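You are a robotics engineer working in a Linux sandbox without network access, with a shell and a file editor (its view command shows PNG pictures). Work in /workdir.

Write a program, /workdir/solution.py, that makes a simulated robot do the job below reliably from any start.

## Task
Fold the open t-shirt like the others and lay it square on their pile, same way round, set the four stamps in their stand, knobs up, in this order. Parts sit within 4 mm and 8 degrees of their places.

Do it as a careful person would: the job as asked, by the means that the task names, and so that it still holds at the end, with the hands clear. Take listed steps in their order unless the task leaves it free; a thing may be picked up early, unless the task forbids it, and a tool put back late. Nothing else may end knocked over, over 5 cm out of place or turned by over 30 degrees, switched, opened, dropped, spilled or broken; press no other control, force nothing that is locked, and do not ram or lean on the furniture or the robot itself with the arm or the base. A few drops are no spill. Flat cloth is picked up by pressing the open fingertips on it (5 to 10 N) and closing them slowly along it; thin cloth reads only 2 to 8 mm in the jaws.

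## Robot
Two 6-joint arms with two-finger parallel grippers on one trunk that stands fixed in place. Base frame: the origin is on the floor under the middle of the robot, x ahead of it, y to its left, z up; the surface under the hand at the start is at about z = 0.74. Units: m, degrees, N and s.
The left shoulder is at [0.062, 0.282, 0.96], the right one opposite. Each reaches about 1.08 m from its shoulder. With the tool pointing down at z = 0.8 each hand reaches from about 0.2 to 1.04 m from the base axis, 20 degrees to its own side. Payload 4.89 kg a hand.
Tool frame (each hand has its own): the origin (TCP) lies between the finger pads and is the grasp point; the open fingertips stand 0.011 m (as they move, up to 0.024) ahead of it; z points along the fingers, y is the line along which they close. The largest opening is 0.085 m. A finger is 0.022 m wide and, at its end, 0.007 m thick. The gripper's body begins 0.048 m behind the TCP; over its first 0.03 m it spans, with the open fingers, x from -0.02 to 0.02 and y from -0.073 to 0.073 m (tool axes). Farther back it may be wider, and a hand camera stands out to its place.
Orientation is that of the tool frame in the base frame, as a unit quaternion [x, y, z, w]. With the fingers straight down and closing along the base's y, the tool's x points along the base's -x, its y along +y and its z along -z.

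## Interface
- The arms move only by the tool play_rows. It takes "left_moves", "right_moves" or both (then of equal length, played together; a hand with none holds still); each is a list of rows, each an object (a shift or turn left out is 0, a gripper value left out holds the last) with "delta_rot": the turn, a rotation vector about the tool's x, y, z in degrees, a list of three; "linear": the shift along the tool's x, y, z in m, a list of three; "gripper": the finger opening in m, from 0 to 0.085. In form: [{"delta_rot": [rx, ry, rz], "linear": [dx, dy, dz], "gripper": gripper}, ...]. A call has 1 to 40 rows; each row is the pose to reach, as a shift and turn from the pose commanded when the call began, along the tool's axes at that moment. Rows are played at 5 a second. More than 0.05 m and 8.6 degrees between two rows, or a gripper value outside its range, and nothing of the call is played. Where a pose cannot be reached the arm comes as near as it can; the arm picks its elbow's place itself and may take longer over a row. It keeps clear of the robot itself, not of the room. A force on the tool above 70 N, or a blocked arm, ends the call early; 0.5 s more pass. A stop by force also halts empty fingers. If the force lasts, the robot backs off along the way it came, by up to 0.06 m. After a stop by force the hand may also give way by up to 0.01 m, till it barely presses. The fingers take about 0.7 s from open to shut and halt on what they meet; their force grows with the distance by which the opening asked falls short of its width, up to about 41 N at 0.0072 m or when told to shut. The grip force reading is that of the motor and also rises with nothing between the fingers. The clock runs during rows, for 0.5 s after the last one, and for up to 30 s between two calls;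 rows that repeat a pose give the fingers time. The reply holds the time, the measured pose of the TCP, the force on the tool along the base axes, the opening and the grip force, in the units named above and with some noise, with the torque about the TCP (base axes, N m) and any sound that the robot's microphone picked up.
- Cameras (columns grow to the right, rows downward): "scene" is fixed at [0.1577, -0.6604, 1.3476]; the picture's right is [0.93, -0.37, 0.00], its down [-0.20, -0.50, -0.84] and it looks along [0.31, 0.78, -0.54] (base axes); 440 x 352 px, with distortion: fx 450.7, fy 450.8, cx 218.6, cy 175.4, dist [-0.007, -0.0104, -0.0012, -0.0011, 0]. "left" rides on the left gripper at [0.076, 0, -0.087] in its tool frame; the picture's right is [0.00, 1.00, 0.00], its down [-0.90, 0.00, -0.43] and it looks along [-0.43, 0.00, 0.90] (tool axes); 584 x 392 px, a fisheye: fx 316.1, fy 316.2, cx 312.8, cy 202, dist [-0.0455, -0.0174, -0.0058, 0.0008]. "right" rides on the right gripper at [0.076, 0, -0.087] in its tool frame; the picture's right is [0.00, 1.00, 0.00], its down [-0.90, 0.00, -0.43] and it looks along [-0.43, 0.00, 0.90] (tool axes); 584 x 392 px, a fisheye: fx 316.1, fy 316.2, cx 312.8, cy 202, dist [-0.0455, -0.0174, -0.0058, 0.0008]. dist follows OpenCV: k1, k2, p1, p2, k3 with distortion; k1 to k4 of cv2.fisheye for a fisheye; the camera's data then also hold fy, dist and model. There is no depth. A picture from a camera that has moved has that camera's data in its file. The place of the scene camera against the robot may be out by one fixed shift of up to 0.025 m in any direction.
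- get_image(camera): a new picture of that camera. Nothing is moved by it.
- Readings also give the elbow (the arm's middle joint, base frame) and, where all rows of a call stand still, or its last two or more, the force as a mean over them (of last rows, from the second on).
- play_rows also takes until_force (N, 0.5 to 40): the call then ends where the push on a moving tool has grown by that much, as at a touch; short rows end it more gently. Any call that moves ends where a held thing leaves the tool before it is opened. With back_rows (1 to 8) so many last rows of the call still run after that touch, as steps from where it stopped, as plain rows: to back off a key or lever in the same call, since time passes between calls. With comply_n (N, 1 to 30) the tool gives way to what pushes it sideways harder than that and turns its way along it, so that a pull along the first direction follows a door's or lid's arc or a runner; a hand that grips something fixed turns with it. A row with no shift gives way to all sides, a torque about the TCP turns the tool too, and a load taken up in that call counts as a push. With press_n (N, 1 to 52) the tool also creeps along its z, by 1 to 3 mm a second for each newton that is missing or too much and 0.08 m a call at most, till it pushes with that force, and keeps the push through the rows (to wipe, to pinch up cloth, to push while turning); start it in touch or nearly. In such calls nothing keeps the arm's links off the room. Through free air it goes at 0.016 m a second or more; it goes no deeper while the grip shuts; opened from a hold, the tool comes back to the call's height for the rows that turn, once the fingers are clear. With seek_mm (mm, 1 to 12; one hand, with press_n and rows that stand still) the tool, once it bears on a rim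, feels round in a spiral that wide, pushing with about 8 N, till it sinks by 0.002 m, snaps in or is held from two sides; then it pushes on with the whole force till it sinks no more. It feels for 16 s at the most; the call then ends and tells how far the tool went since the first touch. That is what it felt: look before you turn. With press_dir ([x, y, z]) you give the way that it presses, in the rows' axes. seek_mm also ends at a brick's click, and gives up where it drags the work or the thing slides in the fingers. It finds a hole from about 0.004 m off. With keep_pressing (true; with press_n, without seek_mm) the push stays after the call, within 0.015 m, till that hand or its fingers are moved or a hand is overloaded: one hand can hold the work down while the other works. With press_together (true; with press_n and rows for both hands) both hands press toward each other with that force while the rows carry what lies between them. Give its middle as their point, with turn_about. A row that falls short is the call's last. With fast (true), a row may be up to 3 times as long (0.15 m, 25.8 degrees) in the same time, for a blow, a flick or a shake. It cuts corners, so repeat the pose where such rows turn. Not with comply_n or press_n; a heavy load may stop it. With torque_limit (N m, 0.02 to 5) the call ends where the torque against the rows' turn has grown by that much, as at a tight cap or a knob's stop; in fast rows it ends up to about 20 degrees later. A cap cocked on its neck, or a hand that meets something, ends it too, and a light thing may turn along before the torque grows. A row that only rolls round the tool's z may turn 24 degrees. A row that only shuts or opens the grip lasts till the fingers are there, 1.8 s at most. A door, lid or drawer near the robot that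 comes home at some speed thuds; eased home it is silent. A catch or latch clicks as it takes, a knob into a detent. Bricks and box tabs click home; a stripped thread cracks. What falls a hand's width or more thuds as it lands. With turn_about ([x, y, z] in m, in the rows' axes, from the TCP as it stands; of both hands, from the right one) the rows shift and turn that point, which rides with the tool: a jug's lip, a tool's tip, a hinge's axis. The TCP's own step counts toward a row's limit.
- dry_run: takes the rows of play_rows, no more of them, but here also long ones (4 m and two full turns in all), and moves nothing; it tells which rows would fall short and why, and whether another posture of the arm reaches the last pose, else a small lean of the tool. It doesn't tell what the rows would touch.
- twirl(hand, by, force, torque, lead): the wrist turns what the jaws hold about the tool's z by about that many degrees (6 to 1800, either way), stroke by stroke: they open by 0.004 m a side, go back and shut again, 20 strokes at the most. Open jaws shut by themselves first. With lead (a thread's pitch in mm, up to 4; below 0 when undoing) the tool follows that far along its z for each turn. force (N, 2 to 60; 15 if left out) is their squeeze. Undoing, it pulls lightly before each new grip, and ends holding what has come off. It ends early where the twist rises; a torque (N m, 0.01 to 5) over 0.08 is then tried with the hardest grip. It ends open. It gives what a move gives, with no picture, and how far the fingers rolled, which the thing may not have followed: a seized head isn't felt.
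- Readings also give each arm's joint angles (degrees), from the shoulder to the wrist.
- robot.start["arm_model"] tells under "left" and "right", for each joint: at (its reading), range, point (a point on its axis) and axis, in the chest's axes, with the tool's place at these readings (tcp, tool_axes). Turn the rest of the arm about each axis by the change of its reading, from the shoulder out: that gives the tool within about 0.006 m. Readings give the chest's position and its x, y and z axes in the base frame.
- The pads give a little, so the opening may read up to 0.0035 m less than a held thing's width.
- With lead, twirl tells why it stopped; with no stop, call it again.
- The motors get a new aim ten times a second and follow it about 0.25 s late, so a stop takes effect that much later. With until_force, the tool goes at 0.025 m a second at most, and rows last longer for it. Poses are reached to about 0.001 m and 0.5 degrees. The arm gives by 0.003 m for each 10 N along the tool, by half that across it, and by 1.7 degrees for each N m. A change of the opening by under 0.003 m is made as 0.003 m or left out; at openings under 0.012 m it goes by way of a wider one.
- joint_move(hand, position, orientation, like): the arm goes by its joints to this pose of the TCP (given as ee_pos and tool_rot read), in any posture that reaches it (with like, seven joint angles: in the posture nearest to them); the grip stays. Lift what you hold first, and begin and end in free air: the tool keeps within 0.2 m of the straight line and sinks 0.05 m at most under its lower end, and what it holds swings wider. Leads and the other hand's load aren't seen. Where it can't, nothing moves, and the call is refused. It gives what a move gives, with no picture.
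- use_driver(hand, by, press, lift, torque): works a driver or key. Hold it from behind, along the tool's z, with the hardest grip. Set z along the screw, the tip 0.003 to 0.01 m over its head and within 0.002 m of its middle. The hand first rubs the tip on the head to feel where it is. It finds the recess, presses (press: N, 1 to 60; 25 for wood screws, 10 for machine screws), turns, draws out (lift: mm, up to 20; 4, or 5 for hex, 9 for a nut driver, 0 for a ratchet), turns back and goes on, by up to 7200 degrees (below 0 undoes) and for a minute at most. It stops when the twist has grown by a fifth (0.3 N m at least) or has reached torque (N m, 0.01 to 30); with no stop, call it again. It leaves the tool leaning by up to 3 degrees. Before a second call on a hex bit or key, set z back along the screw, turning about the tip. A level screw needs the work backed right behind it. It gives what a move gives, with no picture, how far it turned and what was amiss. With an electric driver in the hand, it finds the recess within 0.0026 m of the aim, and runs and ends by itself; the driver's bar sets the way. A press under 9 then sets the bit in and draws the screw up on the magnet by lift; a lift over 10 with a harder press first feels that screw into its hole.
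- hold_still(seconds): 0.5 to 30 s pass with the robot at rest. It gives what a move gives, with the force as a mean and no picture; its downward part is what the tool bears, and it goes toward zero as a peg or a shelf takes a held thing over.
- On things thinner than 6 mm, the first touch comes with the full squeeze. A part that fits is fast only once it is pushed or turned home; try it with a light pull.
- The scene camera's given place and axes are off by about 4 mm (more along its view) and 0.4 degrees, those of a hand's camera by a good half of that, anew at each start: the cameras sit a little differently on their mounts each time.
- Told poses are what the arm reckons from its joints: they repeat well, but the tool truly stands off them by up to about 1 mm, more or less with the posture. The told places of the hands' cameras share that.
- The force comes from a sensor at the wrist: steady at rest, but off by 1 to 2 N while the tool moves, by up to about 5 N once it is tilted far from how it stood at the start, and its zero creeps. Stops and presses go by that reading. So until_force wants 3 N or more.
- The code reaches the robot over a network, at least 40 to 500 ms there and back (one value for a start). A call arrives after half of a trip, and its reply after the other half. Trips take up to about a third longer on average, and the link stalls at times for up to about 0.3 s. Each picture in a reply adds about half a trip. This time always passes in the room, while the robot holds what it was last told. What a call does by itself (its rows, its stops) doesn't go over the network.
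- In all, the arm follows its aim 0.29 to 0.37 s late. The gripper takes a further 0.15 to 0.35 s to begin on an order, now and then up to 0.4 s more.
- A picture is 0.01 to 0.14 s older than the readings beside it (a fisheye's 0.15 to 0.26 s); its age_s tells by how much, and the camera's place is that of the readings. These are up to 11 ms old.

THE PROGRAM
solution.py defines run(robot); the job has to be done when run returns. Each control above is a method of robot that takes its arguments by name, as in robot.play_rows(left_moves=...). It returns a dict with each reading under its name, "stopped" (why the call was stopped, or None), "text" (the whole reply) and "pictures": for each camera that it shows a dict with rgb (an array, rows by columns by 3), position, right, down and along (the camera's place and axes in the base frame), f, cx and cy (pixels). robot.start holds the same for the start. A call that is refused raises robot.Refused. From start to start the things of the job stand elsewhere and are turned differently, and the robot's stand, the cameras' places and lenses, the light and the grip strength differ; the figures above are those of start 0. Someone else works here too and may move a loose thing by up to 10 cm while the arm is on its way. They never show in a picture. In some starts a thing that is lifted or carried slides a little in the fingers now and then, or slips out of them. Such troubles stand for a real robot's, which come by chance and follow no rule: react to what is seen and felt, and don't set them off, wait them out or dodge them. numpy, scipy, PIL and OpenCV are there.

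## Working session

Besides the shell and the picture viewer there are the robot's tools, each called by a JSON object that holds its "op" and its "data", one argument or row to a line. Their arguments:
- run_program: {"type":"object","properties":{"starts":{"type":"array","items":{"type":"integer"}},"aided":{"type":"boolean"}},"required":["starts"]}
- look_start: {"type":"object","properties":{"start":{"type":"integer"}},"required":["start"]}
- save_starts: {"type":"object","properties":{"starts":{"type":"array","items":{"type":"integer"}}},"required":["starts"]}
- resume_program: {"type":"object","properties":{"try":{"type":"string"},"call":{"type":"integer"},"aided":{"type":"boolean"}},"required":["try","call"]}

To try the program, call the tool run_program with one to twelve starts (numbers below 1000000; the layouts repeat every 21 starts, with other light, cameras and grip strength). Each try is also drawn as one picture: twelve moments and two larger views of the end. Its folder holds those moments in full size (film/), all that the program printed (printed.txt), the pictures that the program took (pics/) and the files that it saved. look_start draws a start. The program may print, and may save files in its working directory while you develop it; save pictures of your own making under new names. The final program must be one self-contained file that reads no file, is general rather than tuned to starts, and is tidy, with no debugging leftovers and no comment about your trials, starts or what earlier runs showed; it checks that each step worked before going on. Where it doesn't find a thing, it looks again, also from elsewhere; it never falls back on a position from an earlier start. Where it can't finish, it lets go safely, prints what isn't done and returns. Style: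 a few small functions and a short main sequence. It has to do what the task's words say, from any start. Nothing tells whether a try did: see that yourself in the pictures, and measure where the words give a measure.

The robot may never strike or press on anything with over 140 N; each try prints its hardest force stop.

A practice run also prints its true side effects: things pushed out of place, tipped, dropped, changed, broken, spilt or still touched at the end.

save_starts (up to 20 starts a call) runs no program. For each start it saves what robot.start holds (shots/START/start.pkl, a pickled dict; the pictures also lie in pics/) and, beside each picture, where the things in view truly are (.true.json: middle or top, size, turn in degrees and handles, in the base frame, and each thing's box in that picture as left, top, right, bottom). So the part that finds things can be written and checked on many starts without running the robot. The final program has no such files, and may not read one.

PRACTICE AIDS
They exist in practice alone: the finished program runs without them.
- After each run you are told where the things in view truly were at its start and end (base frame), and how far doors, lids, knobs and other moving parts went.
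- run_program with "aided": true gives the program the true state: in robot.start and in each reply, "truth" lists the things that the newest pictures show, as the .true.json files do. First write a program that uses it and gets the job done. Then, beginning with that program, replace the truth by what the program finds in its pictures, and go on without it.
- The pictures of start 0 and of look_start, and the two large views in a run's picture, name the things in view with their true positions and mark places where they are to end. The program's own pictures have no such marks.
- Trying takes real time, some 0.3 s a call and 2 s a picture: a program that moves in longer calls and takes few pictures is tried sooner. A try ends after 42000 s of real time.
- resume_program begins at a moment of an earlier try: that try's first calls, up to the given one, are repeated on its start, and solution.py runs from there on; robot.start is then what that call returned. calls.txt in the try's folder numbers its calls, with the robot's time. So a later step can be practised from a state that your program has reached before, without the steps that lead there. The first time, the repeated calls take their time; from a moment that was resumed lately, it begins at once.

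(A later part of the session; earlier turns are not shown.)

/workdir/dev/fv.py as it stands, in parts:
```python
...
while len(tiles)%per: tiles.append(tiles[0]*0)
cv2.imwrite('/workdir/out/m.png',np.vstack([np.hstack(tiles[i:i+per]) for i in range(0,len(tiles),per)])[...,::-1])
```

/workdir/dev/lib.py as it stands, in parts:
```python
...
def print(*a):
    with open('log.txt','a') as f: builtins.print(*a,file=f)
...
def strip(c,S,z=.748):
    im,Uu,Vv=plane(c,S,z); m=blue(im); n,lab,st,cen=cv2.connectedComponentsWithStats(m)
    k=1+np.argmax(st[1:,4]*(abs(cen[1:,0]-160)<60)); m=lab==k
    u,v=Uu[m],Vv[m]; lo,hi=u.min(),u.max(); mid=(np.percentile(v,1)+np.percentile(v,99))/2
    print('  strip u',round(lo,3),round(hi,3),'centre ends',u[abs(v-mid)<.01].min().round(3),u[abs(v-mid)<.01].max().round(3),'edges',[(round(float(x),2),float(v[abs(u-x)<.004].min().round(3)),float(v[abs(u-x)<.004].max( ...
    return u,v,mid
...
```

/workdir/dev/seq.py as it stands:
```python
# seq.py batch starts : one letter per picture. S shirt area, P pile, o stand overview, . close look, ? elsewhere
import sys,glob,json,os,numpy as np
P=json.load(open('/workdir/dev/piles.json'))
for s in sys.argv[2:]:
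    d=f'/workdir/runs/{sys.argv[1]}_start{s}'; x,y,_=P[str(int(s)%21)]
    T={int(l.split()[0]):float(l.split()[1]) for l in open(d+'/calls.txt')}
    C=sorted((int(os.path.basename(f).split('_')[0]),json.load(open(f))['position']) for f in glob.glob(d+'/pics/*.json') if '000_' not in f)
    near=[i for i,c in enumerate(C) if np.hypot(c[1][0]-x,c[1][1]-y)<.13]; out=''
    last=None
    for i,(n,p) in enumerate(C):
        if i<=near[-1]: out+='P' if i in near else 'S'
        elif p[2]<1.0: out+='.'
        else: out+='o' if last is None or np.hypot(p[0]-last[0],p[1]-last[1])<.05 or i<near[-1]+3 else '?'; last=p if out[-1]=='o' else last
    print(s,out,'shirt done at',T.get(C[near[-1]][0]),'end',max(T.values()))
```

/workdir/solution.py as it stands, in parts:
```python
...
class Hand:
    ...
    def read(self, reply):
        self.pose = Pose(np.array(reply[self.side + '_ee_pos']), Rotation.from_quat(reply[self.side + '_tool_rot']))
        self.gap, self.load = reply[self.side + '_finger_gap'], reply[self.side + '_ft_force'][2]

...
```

{"op": "run_program", "data": {
  "starts": [153,154,155,156,157,158,159,160,161,165,162,163]
}}

```text
start 153: the program ran to its end; ended at 373 s after 334 calls; force stops 0; side effects: none; picture: runs/032_start153/film.png
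truly, at the start (base frame, m): blue t-shirt middle [0.744, 0.1, 0.742], its own corners (two of the hem, then the upper outer ends) [[0.966, 0.278, 0.742], [0.984, -0.054, 0.742], [0.642, -0.158, 0.743], [0.616, 0.346, 0.743]], the middle of its top edge [0.541, 0.089, 0.742], 100% lying open; round stamp middle [0.941, -0.304, 0.763], turned -176.0 degrees; round stamp middle [0.824, -0.414, 0.763], turned 106.0 degrees; round stamp middle [0.765, -0.201, 0.763], turned 160.0 degrees; round stamp middle [0.82, -0.318, 0.763], turned -175.0 degrees; hexagonal resist block middle [0.5, 0.395, 0.758], turned -73.0 degrees; napkin middle [0.37, 0.11, 0.741], its own corners [[0.206, -0.023, 0.741], [0.502, -0.053, 0.742], [0.528, 0.242, 0.741], [0.242, 0.272, 0.741]], 99% lying open; stamp stand middle [0.685, -0.3, 0.749], turned 90.0 degrees; blue indigo pot middle [0.425, 0.395, 0.766], turned -90.0 degrees; square resist block middle [0.462, 0.475, 0.758], turned -73.0 degrees; kit case middle [0.395, -0.26, 0.757], turned -90.0 degrees; triangular resist block middle [0.356, 0.397, 0.758], turned -73.0 degrees; folded blue t-shirt middle [0.801, 0.499, 0.771], turned 117.0 degrees
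truly, at the end (base frame, m): blue t-shirt middle [0.817, 0.495, 0.794], its own corners (two of the hem, then the upper outer ends) [[0.862, 0.477, 0.799], [0.873, 0.507, 0.789], [0.814, 0.452, 0.787], [0.768, 0.53, 0.782]], the middle of its top edge [0.708, 0.439, 0.783], 26% lying open; round stamp middle [0.685, -0.383, 0.769], turned 176.0 degrees; round stamp middle [0.685, -0.216, 0.769], turned 124.0 degrees; round stamp middle [0.686, -0.272, 0.769], turned 157.0 degrees; round stamp middle [0.686, -0.328, 0.769], turned -174.0 degrees; red madder pot middle [0.387, 0.475, 0.766], turned -90.0 degrees; square resist block middle [0.462, 0.475, 0.758], turned -73.0 degrees; purple logwood pot middle [0.312, 0.475, 0.766], turned -90.0 degrees; blue indigo pot middle [0.425, 0.395, 0.766], turned -90.0 degrees; hexagonal resist block middle [0.5, 0.395, 0.758], turned -73.0 degrees; triangular resist block middle [0.356, 0.397, 0.758], turned -73.0 degrees; yellow weld pot middle [0.275, 0.395, 0.766], turned -90.0 degrees; kit case middle [0.395, -0.26, 0.757], turned -90.0 degrees

start 154: the program ran to its end; ended at 400 s after 344 calls; force stops 0; side effects: none; picture: runs/032_start154/film.png
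truly, at the start (base frame, m): blue t-shirt middle [0.744, 0.2, 0.742], its own corners (two of the hem, then the upper outer ends) [[0.966, 0.378, 0.742], [0.984, 0.046, 0.742], [0.642, -0.058, 0.743], [0.616, 0.446, 0.743]], the middle of its top edge [0.541, 0.189, 0.742], 100% lying open; round stamp middle [0.879, 0.003, 0.763], turned 155.0 degrees; round stamp middle [0.867, -0.178, 0.763], turned 124.0 degrees; round stamp middle [0.769, -0.037, 0.763], turned 165.0 degrees; round stamp middle [0.911, -0.27, 0.763], turned 143.0 degrees; stamp stand middle [0.685, -0.2, 0.749], turned 90.0 degrees; kit case middle [0.395, -0.16, 0.757], turned -90.0 degrees; hexagonal resist block middle [0.5, 0.495, 0.758], turned -73.0 degrees; folded blue t-shirt middle [0.809, 0.585, 0.771], turned 113.0 degrees; folded blue t-shirt middle [0.812, 0.583, 0.75], turned 110.0 degrees; napkin middle [0.37, 0.21, 0.741], its own corners [[0.206, 0.077, 0.741], [0.502, 0.047, 0.742], [0.528, 0.342, 0.741], [0.242, 0.372, 0.741]], 99% lying open; blue indigo pot middle [0.425, 0.495, 0.766], turned -90.0 degrees
truly, at the end (base frame, m): blue t-shirt middle [0.826, 0.577, 0.793], its own corners (two of the hem, then the upper outer ends) [[0.882, 0.549, 0.793], [0.861, 0.595, 0.791], [0.818, 0.524, 0.792], [0.771, 0.61, 0.783]], the middle of its top edge [0.715, 0.525, 0.783], 28% lying open; round stamp middle [0.685, -0.172, 0.769], turned 149.0 degrees; round stamp middle [0.686, -0.284, 0.769], turned 119.0 degrees; round stamp middle [0.685, -0.228, 0.769], turned 154.0 degrees; round stamp middle [0.685, -0.116, 0.769], turned 159.0 degrees; blue indigo pot middle [0.425, 0.495, 0.766], turned -90.0 degrees; square resist block middle [0.462, 0.575, 0.758], turned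 -73.0 degrees; hexagonal resist block middle [0.5, 0.495, 0.758], turned -73.0 degrees

start 155: the program ran to its end; ended at 366 s after 336 calls; force stops 0; side effects: none; picture: runs/032_start155/film.png
truly, at the start (base frame, m): blue t-shirt middle [0.506, -0.25, 0.742], its own corners (two of the hem, then the upper outer ends) [[0.284, -0.428, 0.742], [0.266, -0.096, 0.742], [0.608, 0.008, 0.743], [0.634, -0.496, 0.743]], the middle of its top edge [0.709, -0.239, 0.742], 100% lying open; round stamp middle [0.372, 0.023, 0.763], turned 159.0 degrees; round stamp middle [0.34, 0.112, 0.763], turned -35.0 degrees; round stamp middle [0.453, 0.129, 0.763], turned 5.0 degrees; round stamp middle [0.429, 0.231, 0.763], turned -81.0 degrees; kit case middle [0.855, 0.11, 0.757], turned 90.0 degrees; stamp stand middle [0.565, 0.15, 0.749], turned -90.0 degrees
truly, at the end (base frame, m): blue t-shirt middle [0.424, -0.605, 0.794], its own corners (two of the hem, then the upper outer ends) [[0.379, -0.557, 0.791], [0.374, -0.625, 0.789], [0.45, -0.559, 0.794], [0.45, -0.654, 0.782]], the middle of its top edge [0.541, -0.575, 0.783], 26% lying open; round stamp middle [0.567, 0.066, 0.769], turned 176.0 degrees; round stamp middle [0.566, 0.178, 0.769], turned -14.0 degrees; round stamp middle [0.566, 0.123, 0.769], turned 11.0 degrees; round stamp middle [0.565, 0.235, 0.769], turned -74.0 degrees; folded blue t-shirt middle [0.437, -0.609, 0.771], turned -80.0 degrees; folded blue t-shirt middle [0.437, -0.6, 0.75], turned -83.0 degrees; hexagonal resist block middle [0.75, -0.545, 0.758], turned 107.0 degrees

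start 156: the program ran to its end; ended at 378 s after 301 calls; force stops 0; side effects: none; picture: runs/032_start156/film.png
truly, at the start (base frame, m): blue t-shirt middle [0.744, 0.25, 0.742], its own corners (two of the hem, then the upper outer ends) [[0.966, 0.428, 0.742], [0.984, 0.096, 0.742], [0.642, -0.008, 0.743], [0.616, 0.496, 0.743]], the middle of its top edge [0.541, 0.239, 0.742], 100% lying open; round stamp middle [0.874, 0.031, 0.763], turned -140.0 degrees; round stamp middle [0.849, -0.147, 0.763], turned 6.0 degrees; round stamp middle [0.84, -0.058, 0.763], turned 106.0 degrees; round stamp middle [0.955, -0.162, 0.763], turned -105.0 degrees; stamp stand middle [0.685, -0.15, 0.749], turned 90.0 degrees; kit case middle [0.395, -0.11, 0.757], turned -90.0 degrees; napkin middle [0.37, 0.26, 0.741], its own corners [[0.206, 0.127, 0.741], [0.502, 0.097, 0.742], [0.528, 0.392, 0.741], [0.242, 0.422, 0.741]], 99% lying open
truly, at the end (base frame, m): blue t-shirt middle [0.789, 0.656, 0.793], its own corners (two of the hem, then the upper outer ends) [[0.847, 0.609, 0.794], [0.834, 0.682, 0.785], [0.771, 0.613, 0.788], [0.748, 0.679, 0.782]], the middle of its top edge [0.67, 0.636, 0.783], 29% lying open; round stamp middle [0.868, 0.034, 0.763], turned -141.0 degrees; round stamp middle [0.685, -0.234, 0.769], turned 3.0 degrees; round stamp middle [0.783, -0.187, 0.759], turned 76.0 degrees; round stamp middle [0.955, -0.162, 0.763], turned -105.0 degrees; blue indigo pot middle [0.425, 0.545, 0.766], turned -90.0 degrees; hexagonal resist block middle [0.5, 0.545, 0.758], turned -73.0 degrees; red madder pot middle [0.387, 0.625, 0.766], turned -90.0 degrees; square resist block middle [0.462, 0.625, 0.758], turned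 -73.0 degrees; triangular resist block middle [0.356, 0.547, 0.758], turned -73.0 degrees; purple logwood pot middle [0.312, 0.625, 0.766], turned -90.0 degrees; yellow weld pot middle [0.275, 0.545, 0.766], turned -90.0 degrees; napkin middle [0.37, 0.26, 0.741], its own corners [[0.206, 0.127, 0.741], [0.502, 0.097, 0.742], [0.528, 0.392, 0.741], [0.242, 0.422, 0.741]], 99% lying open; folded blue t-shirt middle [0.776, 0.655, 0.771], turned 98.0 degrees
Not done: setting the stamps in their stand; the right hand was stopped on its way.

start 157: the program ran to its end; ended at 444 s after 421 calls; force stops 0; side effects: none; picture: runs/032_start157/film.png
truly, at the start (base frame, m): blue t-shirt middle [0.744, 0.15, 0.742], its own corners (two of the hem, then the upper outer ends) [[0.966, 0.328, 0.742], [0.984, -0.004, 0.742], [0.642, -0.108, 0.743], [0.616, 0.396, 0.743]], the middle of its top edge [0.541, 0.139, 0.742], 100% lying open; round stamp middle [0.923, -0.159, 0.763], turned -152.0 degrees; round stamp middle [0.882, -0.236, 0.763], turned -1.0 degrees; round stamp middle [0.799, -0.254, 0.763], turned 110.0 degrees; round stamp middle [0.907, -0.369, 0.763], turned 155.0 degrees; stamp stand middle [0.685, -0.25, 0.749], turned 90.0 degrees; napkin middle [0.37, 0.16, 0.741], its own corners [[0.206, 0.027, 0.741], [0.502, -0.003, 0.742], [0.528, 0.292, 0.741], [0.242, 0.322, 0.741]], 99% lying open; kit case middle [0.395, -0.21, 0.757], turned -90.0 degrees; hexagonal resist block middle [0.5, 0.445, 0.758], turned -73.0 degrees
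truly, at the end (base frame, m): blue t-shirt middle [0.796, 0.587, 0.792], its own corners (two of the hem, then the upper outer ends) [[0.811, 0.495, 0.791], [0.848, 0.613, 0.788], [0.761, 0.558, 0.787], [0.784, 0.617, 0.783]], the middle of its top edge [0.68, 0.622, 0.783], 31% lying open; round stamp middle [0.685, -0.222, 0.769], turned -151.0 degrees; round stamp middle [0.685, -0.335, 0.769], turned -6.0 degrees; round stamp middle [0.686, -0.278, 0.769], turned 110.0 degrees; round stamp middle [0.685, -0.167, 0.769], turned 174.0 degrees; red madder pot middle [0.387, 0.525, 0.766], turned -90.0 degrees; square resist block middle [0.462, 0.525, 0.758], turned -73.0 degrees; blue indigo pot middle [0.425, 0.445, 0.766], turned -90.0 degrees; hexagonal resist block middle [0.5, 0.445, 0.758], turned -73.0 degrees; triangular resist block middle [0.356, 0.447, 0.758], turned -73.0 degrees; folded blue t-shirt middle [0.784, 0.588, 0.771], turned 74.0 degrees; kit case middle [0.395, -0.21, 0.757], turned -90.0 degrees

start 158: the program ran to its end; ended at 389 s after 333 calls; force stops 0; side effects: none; picture: runs/032_start158/film.png
truly, at the start (base frame, m): blue t-shirt middle [0.506, -0.25, 0.742], its own corners (two of the hem, then the upper outer ends) [[0.283, -0.428, 0.742], [0.266, -0.096, 0.742], [0.608, 0.008, 0.743], [0.634, -0.496, 0.743]], the middle of its top edge [0.709, -0.239, 0.742], 100% lying open; round stamp middle [0.33, 0.267, 0.763], turned 78.0 degrees; round stamp middle [0.392, 0.081, 0.763], turned 101.0 degrees; round stamp middle [0.371, 0.16, 0.763], turned -15.0 degrees; round stamp middle [0.44, 0.239, 0.763], turned -103.0 degrees; stamp stand middle [0.565, 0.15, 0.749], turned -90.0 degrees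; napkin middle [0.88, -0.26, 0.741], its own corners [[1.044, -0.128, 0.741], [0.748, -0.097, 0.742], [0.722, -0.392, 0.741], [1.008, -0.422, 0.741]], 99% lying open; kit case middle [0.855, 0.11, 0.757], turned 90.0 degrees
truly, at the end (base frame, m): blue t-shirt middle [0.515, -0.629, 0.792], its own corners (two of the hem, then the upper outer ends) [[0.491, -0.559, 0.792], [0.463, -0.63, 0.786], [0.565, -0.596, 0.787], [0.53, -0.666, 0.783]], the middle of its top edge [0.631, -0.676, 0.783], 30% lying open; round stamp middle [0.566, 0.178, 0.769], turned 82.0 degrees; round stamp middle [0.566, 0.065, 0.769], turned 111.0 degrees; round stamp middle [0.566, 0.121, 0.769], turned -6.0 degrees; round stamp middle [0.497, 0.248, 0.763], turned -111.0 degrees; folded blue t-shirt middle [0.524, -0.636, 0.771], turned -109.0 degrees; folded blue t-shirt middle [0.522, -0.631, 0.75], turned -111.0 degrees; hexagonal resist block middle [0.75, -0.545, 0.758], turned 107.0 degrees

start 159: the program ran to its end; ended at 395 s after 356 calls; force stops 0; side effects: none; picture: runs/032_start159/film.png
truly, at the start (base frame, m): blue t-shirt middle [0.744, 0.1, 0.742], its own corners (two of the hem, then the upper outer ends) [[0.966, 0.278, 0.742], [0.984, -0.054, 0.742], [0.642, -0.158, 0.743], [0.616, 0.346, 0.743]], the middle of its top edge [0.541, 0.089, 0.742], 100% lying open; round stamp middle [0.898, -0.223, 0.763], turned -108.0 degrees; round stamp middle [0.89, -0.414, 0.763], turned -129.0 degrees; round stamp middle [0.798, -0.305, 0.763], turned 95.0 degrees; round stamp middle [0.908, -0.316, 0.763], turned -147.0 degrees; stamp stand middle [0.685, -0.3, 0.749], turned 90.0 degrees; napkin middle [0.37, 0.11, 0.741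], its own corners [[0.206, -0.023, 0.741], [0.502, -0.053, 0.742], [0.528, 0.242, 0.741], [0.242, 0.272, 0.741]], 99% lying open; kit case middle [0.395, -0.26, 0.757], turned -90.0 degrees; hexagonal resist block middle [0.5, 0.395, 0.758], turned -73.0 degrees; blue indigo pot middle [0.425, 0.395, 0.766], turned -90.0 degrees
truly, at the end (base frame, m): blue t-shirt middle [0.816, 0.522, 0.794], its own corners (two of the hem, then the upper outer ends) [[0.859, 0.469, 0.793], [0.866, 0.545, 0.804], [0.78, 0.482, 0.789], [0.782, 0.579, 0.783]], the middle of its top edge [0.694, 0.529, 0.783], 26% lying open; round stamp middle [0.686, -0.328, 0.769], turned -113.0 degrees; round stamp middle [0.686, -0.215, 0.769], turned -112.0 degrees; round stamp middle [0.685, -0.271, 0.769], turned 99.0 degrees; round stamp middle [0.685, -0.383, 0.769], turned -150.0 degrees; square resist block middle [0.462, 0.475, 0.758], turned -73.0 degrees; blue indigo pot middle [0.425, 0.395, 0.766], turned -90.0 degrees; hexagonal resist block middle [0.5, 0.395, 0.758], turned -73.0 degrees; kit case middle [0.395, -0.26, 0.757], turned -90.0 degrees

start 160: the program ran to its end; ended at 403 s after 325 calls; force stops 0; side effects: none; picture: runs/032_start160/film.png
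truly, at the start (base frame, m): blue t-shirt middle [0.744, 0.15, 0.742], its own corners (two of the hem, then the upper outer ends) [[0.966, 0.328, 0.742], [0.984, -0.004, 0.742], [0.642, -0.108, 0.743], [0.616, 0.396, 0.743]], the middle of its top edge [0.541, 0.139, 0.742], 100% lying open; round stamp middle [0.939, -0.249, 0.763], turned 4.0 degrees; round stamp middle [0.769, -0.235, 0.763], turned -69.0 degrees; round stamp middle [0.865, -0.181, 0.763], turned -38.0 degrees; round stamp middle [0.864, -0.294, 0.763], turned -116.0 degrees; napkin middle [0.37, 0.16, 0.741], its own corners [[0.206, 0.027, 0.741], [0.502, -0.003, 0.742], [0.528, 0.292, 0.741], [0.242, 0.322, 0.741]], 99% lying open; stamp stand middle [0.685, -0.25, 0.749], turned 90.0 degrees; kit case middle [0.395, -0.21, 0.757], turned -90.0 degrees; hexagonal resist block middle [0.5, 0.445, 0.758], turned -73.0 degrees; blue indigo pot middle [0.425, 0.445, 0.766], turned -90.0 degrees; triangular resist block middle [0.356, 0.447, 0.758], turned -73.0 degrees
truly, at the end (base frame, m): blue t-shirt middle [0.718, 0.597, 0.794], its own corners (two of the hem, then the upper outer ends) [[0.768, 0.578, 0.794], [0.757, 0.62, 0.793], [0.71, 0.551, 0.794], [0.666, 0.631, 0.782]], the middle of its top edge [0.604, 0.56, 0.783], 26% lying open; round stamp middle [0.686, -0.335, 0.769], turned 1.0 degrees; round stamp middle [0.685, -0.223, 0.769], turned -66.0 degrees; round stamp middle [0.686, -0.279, 0.769], turned -42.0 degrees; round stamp middle [0.685, -0.166, 0.769], turned -102.0 degrees; red madder pot middle [0.387, 0.525, 0.766], turned -90.0 degrees; square resist block middle [0.462, 0.525, 0.758], turned -73.0 degrees; blue indigo pot middle [0.425, 0.445, 0.766],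 turned -90.0 degrees; purple logwood pot middle [0.312, 0.525, 0.766], turned -90.0 degrees; hexagonal resist block middle [0.5, 0.445, 0.758], turned -73.0 degrees; triangular resist block middle [0.356, 0.447, 0.758], turned -73.0 degrees; yellow weld pot middle [0.275, 0.445, 0.766], turned -90.0 degrees; folded blue t-shirt middle [0.707, 0.592, 0.771], turned 105.0 degrees; folded blue t-shirt middle [0.708, 0.583, 0.75], turned 102.0 degrees; kit case middle [0.395, -0.21, 0.757], turned -90.0 degrees

start 161: the program ran to its end; ended at 461 s after 358 calls; force stops 0; side effects: none; picture: runs/032_start161/film.png
truly, at the start (base frame, m): blue t-shirt middle [0.744, 0.25, 0.742], its own corners (two of the hem, then the upper outer ends) [[0.966, 0.428, 0.742], [0.984, 0.096, 0.742], [0.642, -0.008, 0.743], [0.616, 0.496, 0.743]], the middle of its top edge [0.541, 0.239, 0.742], 100% lying open; round stamp middle [0.831, 0.015, 0.763], turned 92.0 degrees; round stamp middle [0.949, -0.202, 0.763], turned -81.0 degrees; round stamp middle [0.773, -0.263, 0.763], turned 153.0 degrees; round stamp middle [0.817, -0.178, 0.763], turned -119.0 degrees; stamp stand middle [0.685, -0.15, 0.749], turned 90.0 degrees; kit case middle [0.395, -0.11, 0.757], turned -90.0 degrees; napkin middle [0.37, 0.26, 0.741], its own corners [[0.206, 0.127, 0.741], [0.502, 0.097, 0.742], [0.528, 0.392, 0.741], [0.242, 0.422, 0.741]], 99% lying open
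truly, at the end (base frame, m): blue t-shirt middle [0.774, 0.677, 0.792], its own corners (two of the hem, then the upper outer ends) [[0.84, 0.637, 0.791], [0.803, 0.718, 0.789], [0.768, 0.623, 0.787], [0.738, 0.703, 0.782]], the middle of its top edge [0.659, 0.635, 0.783], 29% lying open; round stamp middle [0.684, -0.179, 0.769], turned 83.0 degrees; round stamp middle [0.684, -0.068, 0.769], turned -66.0 degrees; round stamp middle [0.684, -0.123, 0.769], turned 166.0 degrees; round stamp middle [0.685, -0.236, 0.769], turned -119.0 degrees; blue indigo pot middle [0.425, 0.545, 0.766], turned -90.0 degrees; hexagonal resist block middle [0.5, 0.545, 0.758], turned -73.0 degrees; red madder pot middle [0.387, 0.625, 0.766], turned -90.0 degrees; square resist block middle [0.462, 0.625, 0.758], turned -73.0 degrees; triangular resist block middle [0.356, 0.547, 0.758], turned -73.0 degrees; purple logwood pot middle [0.312, 0.625, 0.766], turned -90.0 degrees; yellow weld pot middle [0.275, 0.545, 0.766], turned -90.0 degrees; napkin middle [0.37, 0.26, 0.741], its own corners [[0.206, 0.127, 0.741], [0.502, 0.097, 0.742], [0.528, 0.392, 0.741], [0.242, 0.422, 0.741]], 99% lying open; folded blue t-shirt middle [0.759, 0.678, 0.771], turned 112.0 degrees

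start 165: the program ran to its end; ended at 506 s after 509 calls; force stops 0; side effects: none; picture: runs/032_start165/film.png
truly, at the start (base frame, m): blue t-shirt middle [0.806, -0.25, 0.742], its own corners (two of the hem, then the upper outer ends) [[0.583, -0.428, 0.742], [0.566, -0.096, 0.742], [0.908, 0.008, 0.743], [0.934, -0.496, 0.743]], the middle of its top edge [1.009, -0.239, 0.742], 100% lying open; round stamp middle [0.771, 0.147, 0.763], turned -76.0 degrees; round stamp middle [0.657, 0.232, 0.763], turned -23.0 degrees; round stamp middle [0.722, 0.048, 0.763], turned -4.0 degrees; round stamp middle [0.6, 0.093, 0.763], turned -89.0 degrees; stamp stand middle [0.865, 0.15, 0.749], turned -90.0 degrees
truly, at the end (base frame, m): blue t-shirt middle [0.829, -0.65, 0.794], its own corners (two of the hem, then the upper outer ends) [[0.761, -0.617, 0.792], [0.792, -0.691, 0.789], [0.83, -0.601, 0.789], [0.873, -0.685, 0.783]], the middle of its top edge [0.934, -0.592, 0.783], 26% lying open; round stamp middle [0.865, 0.065, 0.769], turned -79.0 degrees; round stamp middle [0.865, 0.178, 0.769], turned -23.0 degrees; round stamp middle [0.865, 0.123, 0.769], turned 5.0 degrees; round stamp middle [0.865, 0.233, 0.769], turned -72.0 degrees

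start 162: the program ran to its end; ended at 386 s after 342 calls; force stops 0; side effects: none; picture: runs/032_start162/film.png
truly, at the start (base frame, m): blue t-shirt middle [0.506, -0.25, 0.742], its own corners (two of the hem, then the upper outer ends) [[0.283, -0.428, 0.742], [0.266, -0.096, 0.742], [0.608, 0.008, 0.743], [0.634, -0.496, 0.743]], the middle of its top edge [0.709, -0.239, 0.742], 100% lying open; round stamp middle [0.313, 0.146, 0.763], turned -69.0 degrees; round stamp middle [0.37, -0.056, 0.763], turned -96.0 degrees; round stamp middle [0.464, 0.097, 0.763], turned -91.0 degrees; round stamp middle [0.392, 0.231, 0.763], turned -26.0 degrees; stamp stand middle [0.565, 0.15, 0.749], turned -90.0 degrees; napkin middle [0.88, -0.26, 0.741], its own corners [[1.044, -0.128, 0.741], [0.748, -0.097, 0.742], [0.722, -0.392, 0.741], [1.008, -0.422, 0.741]], 99% lying open; hexagonal resist block middle [0.75, -0.545, 0.758], turned 107.0 degrees; blue indigo pot middle [0.825, -0.545, 0.766], turned 90.0 degrees; kit case middle [0.855, 0.11, 0.757], turned 90.0 degrees; triangular resist block middle [0.893, -0.547, 0.758], turned 107.0 degrees; square resist block middle [0.788, -0.625, 0.758], turned 107.0 degrees; red madder pot middle [0.863, -0.625, 0.766], turned 90.0 degrees; yellow weld pot middle [0.975, -0.545, 0.766], turned 90.0 degrees; purple logwood pot middle [0.938, -0.625, 0.766], turned 90.0 degrees
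truly, at the end (base frame, m): blue t-shirt middle [0.429, -0.641, 0.792], its own corners (two of the hem, then the upper outer ends) [[0.372, -0.609, 0.792], [0.394, -0.677, 0.787], [0.429, -0.584, 0.794], [0.468, -0.653, 0.783]], the middle of its top edge [0.535, -0.586, 0.783], 29% lying open; round stamp middle [0.564, 0.177, 0.769], turned -47.0 degrees; round stamp middle [0.565, 0.121, 0.769], turned -70.0 degrees; round stamp middle [0.565, 0.064, 0.769], turned -87.0 degrees; round stamp middle [0.565, 0.233, 0.769], turned -16.0 degrees; folded blue t-shirt middle [0.446, -0.641, 0.771], turned -60.0 degrees; folded blue t-shirt middle [0.442, -0.642, 0.75], turned -63.0 degrees; hexagonal resist block middle [0.75, -0.545, 0.758], turned 107.0 degrees

start 163: the program ran to its end; ended at 412 s after 343 calls; force stops 0; side effects: none; picture: runs/032_start163/film.png
truly, at the start (base frame, m): blue t-shirt middle [0.506, -0.25, 0.742], its own corners (two of the hem, then the upper outer ends) [[0.283, -0.428, 0.742], [0.266, -0.096, 0.742], [0.608, 0.008, 0.743], [0.634, -0.496, 0.743]], the middle of its top edge [0.709, -0.239, 0.742], 100% lying open; round stamp middle [0.378, 0.078, 0.763], turned 64.0 degrees; round stamp middle [0.417, -0.041, 0.763], turned -125.0 degrees; round stamp middle [0.303, 0.134, 0.763], turned 171.0 degrees; round stamp middle [0.469, 0.26, 0.763], turned 121.0 degrees; stamp stand middle [0.565, 0.15, 0.749], turned -90.0 degrees; napkin middle [0.88, -0.26, 0.741], its own corners [[1.044, -0.128, 0.741], [0.748, -0.097, 0.742], [0.722, -0.392, 0.741], [1.008, -0.422, 0.741]], 99% lying open; kit case middle [0.855, 0.11, 0.757], turned 90.0 degrees
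truly, at the end (base frame, m): blue t-shirt middle [0.493, -0.66, 0.794], its own corners (two of the hem, then the upper outer ends) [[0.433, -0.643, 0.794], [0.45, -0.683, 0.79], [0.487, -0.621, 0.798], [0.558, -0.706, 0.783]], the middle of its top edge [0.584, -0.58, 0.783], 26% lying open; round stamp middle [0.566, 0.066, 0.769], turned 76.0 degrees; round stamp middle [0.565, 0.122, 0.769], turned -103.0 degrees; round stamp middle [0.566, 0.234, 0.769], turned -159.0 degrees; round stamp middle [0.565, 0.178, 0.769], turned 119.0 degrees; folded blue t-shirt middle [0.51, -0.657, 0.771], turned -58.0 degrees; folded blue t-shirt middle [0.505, -0.659, 0.75], turned -61.0 degrees; hexagonal resist block middle [0.75, -0.545, 0.758], turned 107.0 degrees
```

```bash
cd /workdir; cp solution.py dev/final_032.py
python3 dev/seq.py 032 153 154 155 156 157 158 159 160 161 165 162 163; cat > dev/tail_pics.py <<'E'
# tail_pics.py run n cols : the last n pictures of a run, and its calls from there
import glob,cv2,numpy as np,os,sys
d='/workdir/runs/'+sys.argv[1]; n=int(sys.argv[2]); cols=int(sys.argv[3]); skip=int(sys.argv[4]) if len(sys.argv)>4 else 0
C=sorted((int(os.path.basename(f).split('_')[0]),f) for f in glob.glob(d+'/pics/*.png') if '000_' not in f); C=C[len(C)-n-skip:len(C)-skip]
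ims=[]
for k,f in C: im=cv2.imread(f)[:,60:540].copy(); cv2.putText(im,str(k),(5,20),0,.7,(0,0,255),2); ims.append(im)
while len(ims)%cols: ims.append(ims[0]*0)
cv2.imwrite('/workdir/out/'+(sys.argv[5] if len(sys.argv)>5 else 'm')+'.png',np.vstack([np.hstack(ims[i:i+cols]) for i in range(0,len(ims),cols)]))
print(' '.join('%s:%s:%s'%(l.split()[0],l.split()[1],l.split()[3][0]) for l in open(d+'/calls.txt').read().strip().split('\n')[C[0][0]-1:]))
E
python3 dev/tail_pics.py 032_start156 12 4 0 a; python3 dev/tail_pics.py 032_start158 8 4 0 b
```

```text
153 SPPSSSSSSSPPSPPPo..ooo..ooo..ooo..ooo..oo shirt done at 242.4 end 373.0
154 SPPSSSSSSSPPSPPPo..ooo..ooo..ooo..ooo?..oo shirt done at 252.9 end 399.7
155 SPPSSSSSSSPPSPPPo..ooo..ooo..ooo.?..ooo.?..oo shirt done at 225.9 end 365.8
156 SPSSSSSSSPPSPPPo..ooo..ooo..ooo.. shirt done at 281.6 end 377.4
157 SPPSSSSSSSPPSPPPPo..ooo..ooo..ooo..ooo?..oo shirt done at 310.6 end 443.5
158 SPSSSSSSSPPSPPPPo..ooo..ooo.?..ooo.?..oo shirt done at 278.3 end 389.3
159 SPPSSSSSSSPPSPPPo..ooo..ooo..ooo..ooo?..oo shirt done at 261.4 end 394.8
160 SPSSSSSSSPPSPPPo..ooo..ooo..ooo..ooo..oo shirt done at 261.0 end 403.3
161 SPSSSSSSSPPSPPPPo..ooo..ooo..ooo..ooo?..oo shirt done at 311.3 end 460.9
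165 SPSSSSSSSPPSPPPo..ooo..ooo..oooo..oooo..oo shirt done at 323.0 end 505.6
162 SPPSSSSSSSPPSPPPo..ooo..ooo..ooo.?..ooo.?..oo shirt done at 246.1 end 386.2
163 SPSSSSSSSPPSPPPo..ooo..ooo..ooo.ooo..ooo?..oo shirt done at 251.0 end 411.8
253:315.2:d 254:317.7:p 255:318.7:p 256:320.8:p 257:322.4:p 258:322.7:d 259:324.7:p 260:325.8:p 261:326.0:g 262:328.2:p 263:330.1:p 264:331.3:p 265:331.6:d 266:333.8:p 267:334.8:p 268:335.1:g 269:335.6:d 270:337.2:p 271:338.3:p 272:338.5:g 273:338.9:d 274:340.6:p 275:341.6:p 276:341.9:g 277:342.3:d 278:342.5:d 279:342.8:d 280:343.0:d 281:343.3:d 282:343.5:d 283:348.0:p 284:349.0:p 285:349.3:g 286:349.7:d 287:349.9:d 288:354.4:p 289:355.4:p 290:357.5:p 291:359.3:p 292:359.6:d 293:362.2:p 294:363.3:p 295:363.5:g 296:365.5:p 297:368.2:p 298:369.4:p 299:371.1:p 300:372.4:p 301:377.4:p
331:385.5:p 332:385.6:g 333:389.3:p
```

View /workdir/out/a.png

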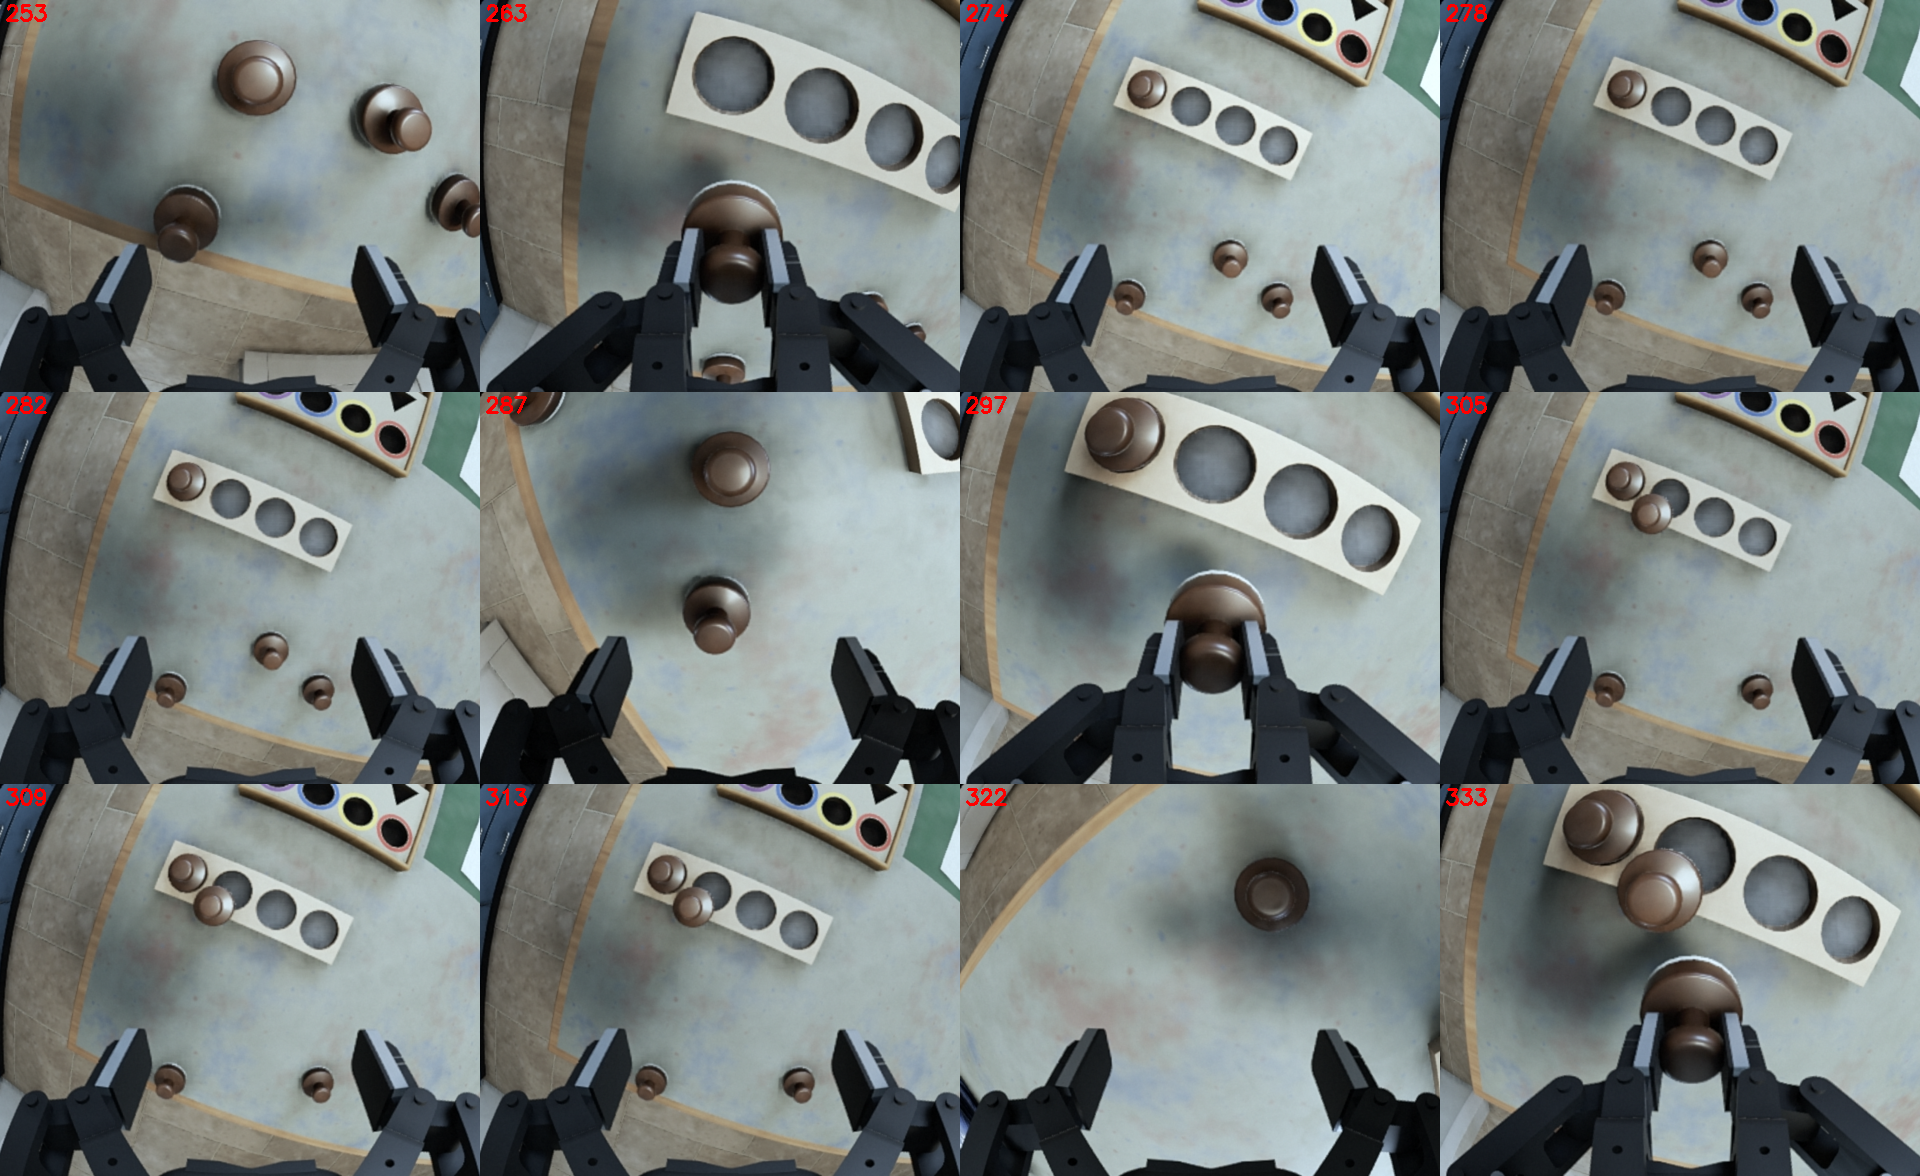

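View /workdir/out/b.png

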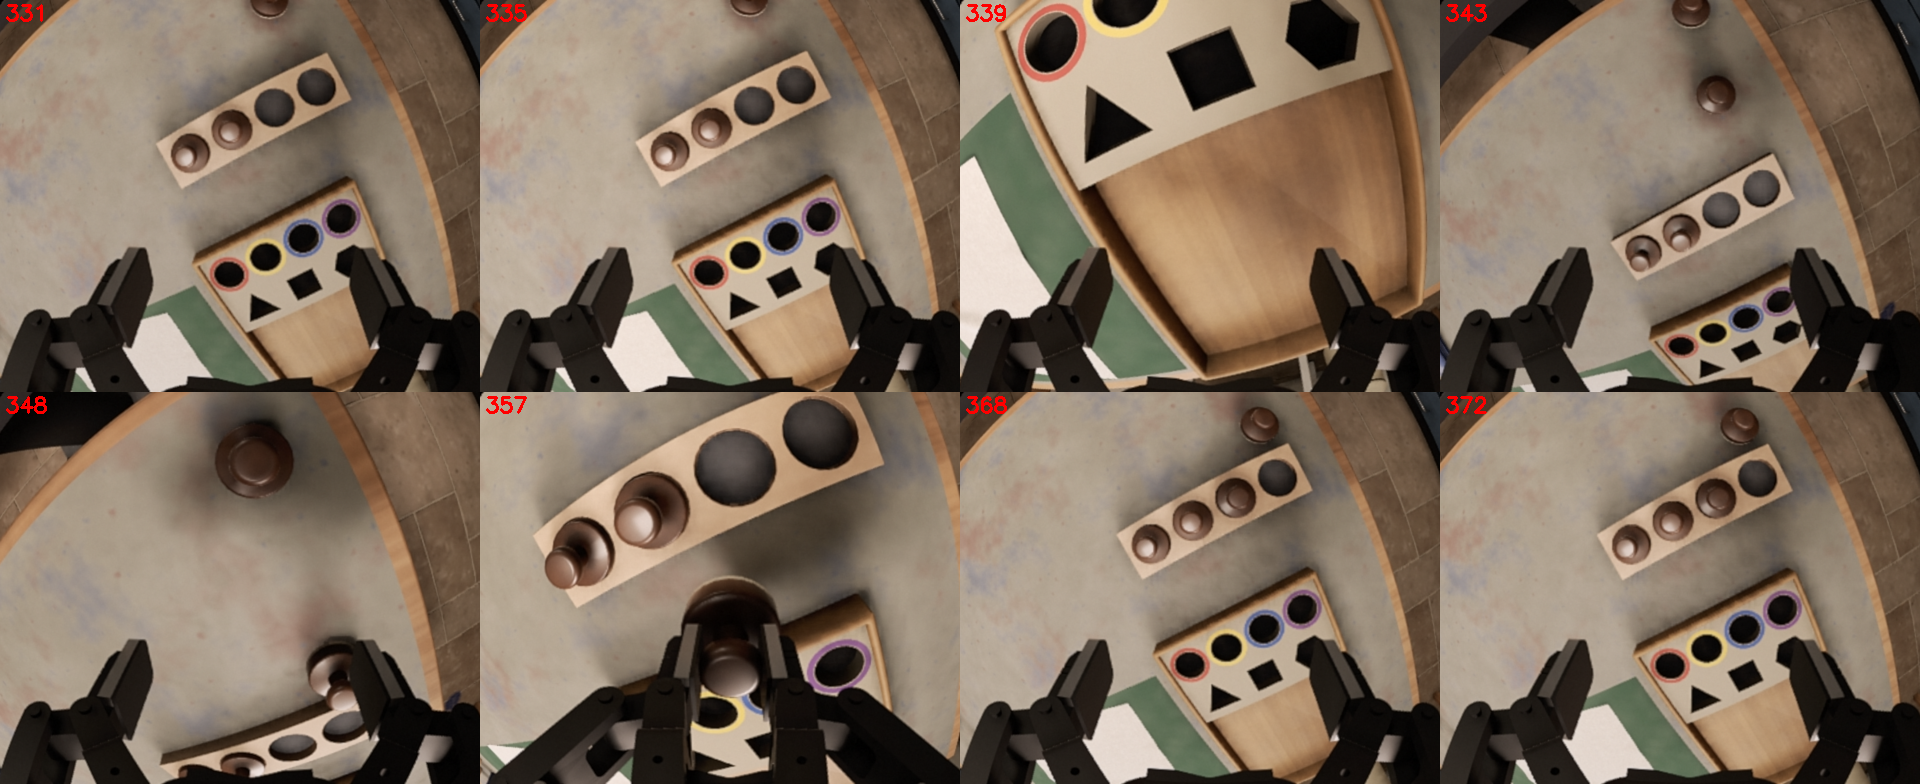

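```bash
cd /workdir; RES=.0012 python3 dev/fv.py 032 153 154 155 156 157 158 159 160 161 165 162 163
```

```text
153 looks 3 u -106..118 v -82..98 
154 looks 3 u -111..123 v -83..108 print v +21 turn +0.3
155 looks 3 u -109..118 v -85..94 
156 looks 3 u -112..120 v -97..96 print v -3 turn +2.1
157 looks 4 u -106..118 v -105..105 print v -7 turn +2.1
158 looks 4 u -106..118 v -95..103 print v -6 turn +2.1
159 looks 3 u -109..119 v -101..88 print v -6 turn -0.3
160 looks 3 u -109..116 v -86..88 print v +3 turn +0.4
161 looks 4 u -108..116 v -90..105 print v +3 turn -0.3
165 looks 3 u -108..117 v -107..81 print v -15 turn +5.0
162 looks 3 u -112..111 v -91..99 print v -4 turn +2.3
163 looks 3 u -113..112 v -83..96 
```

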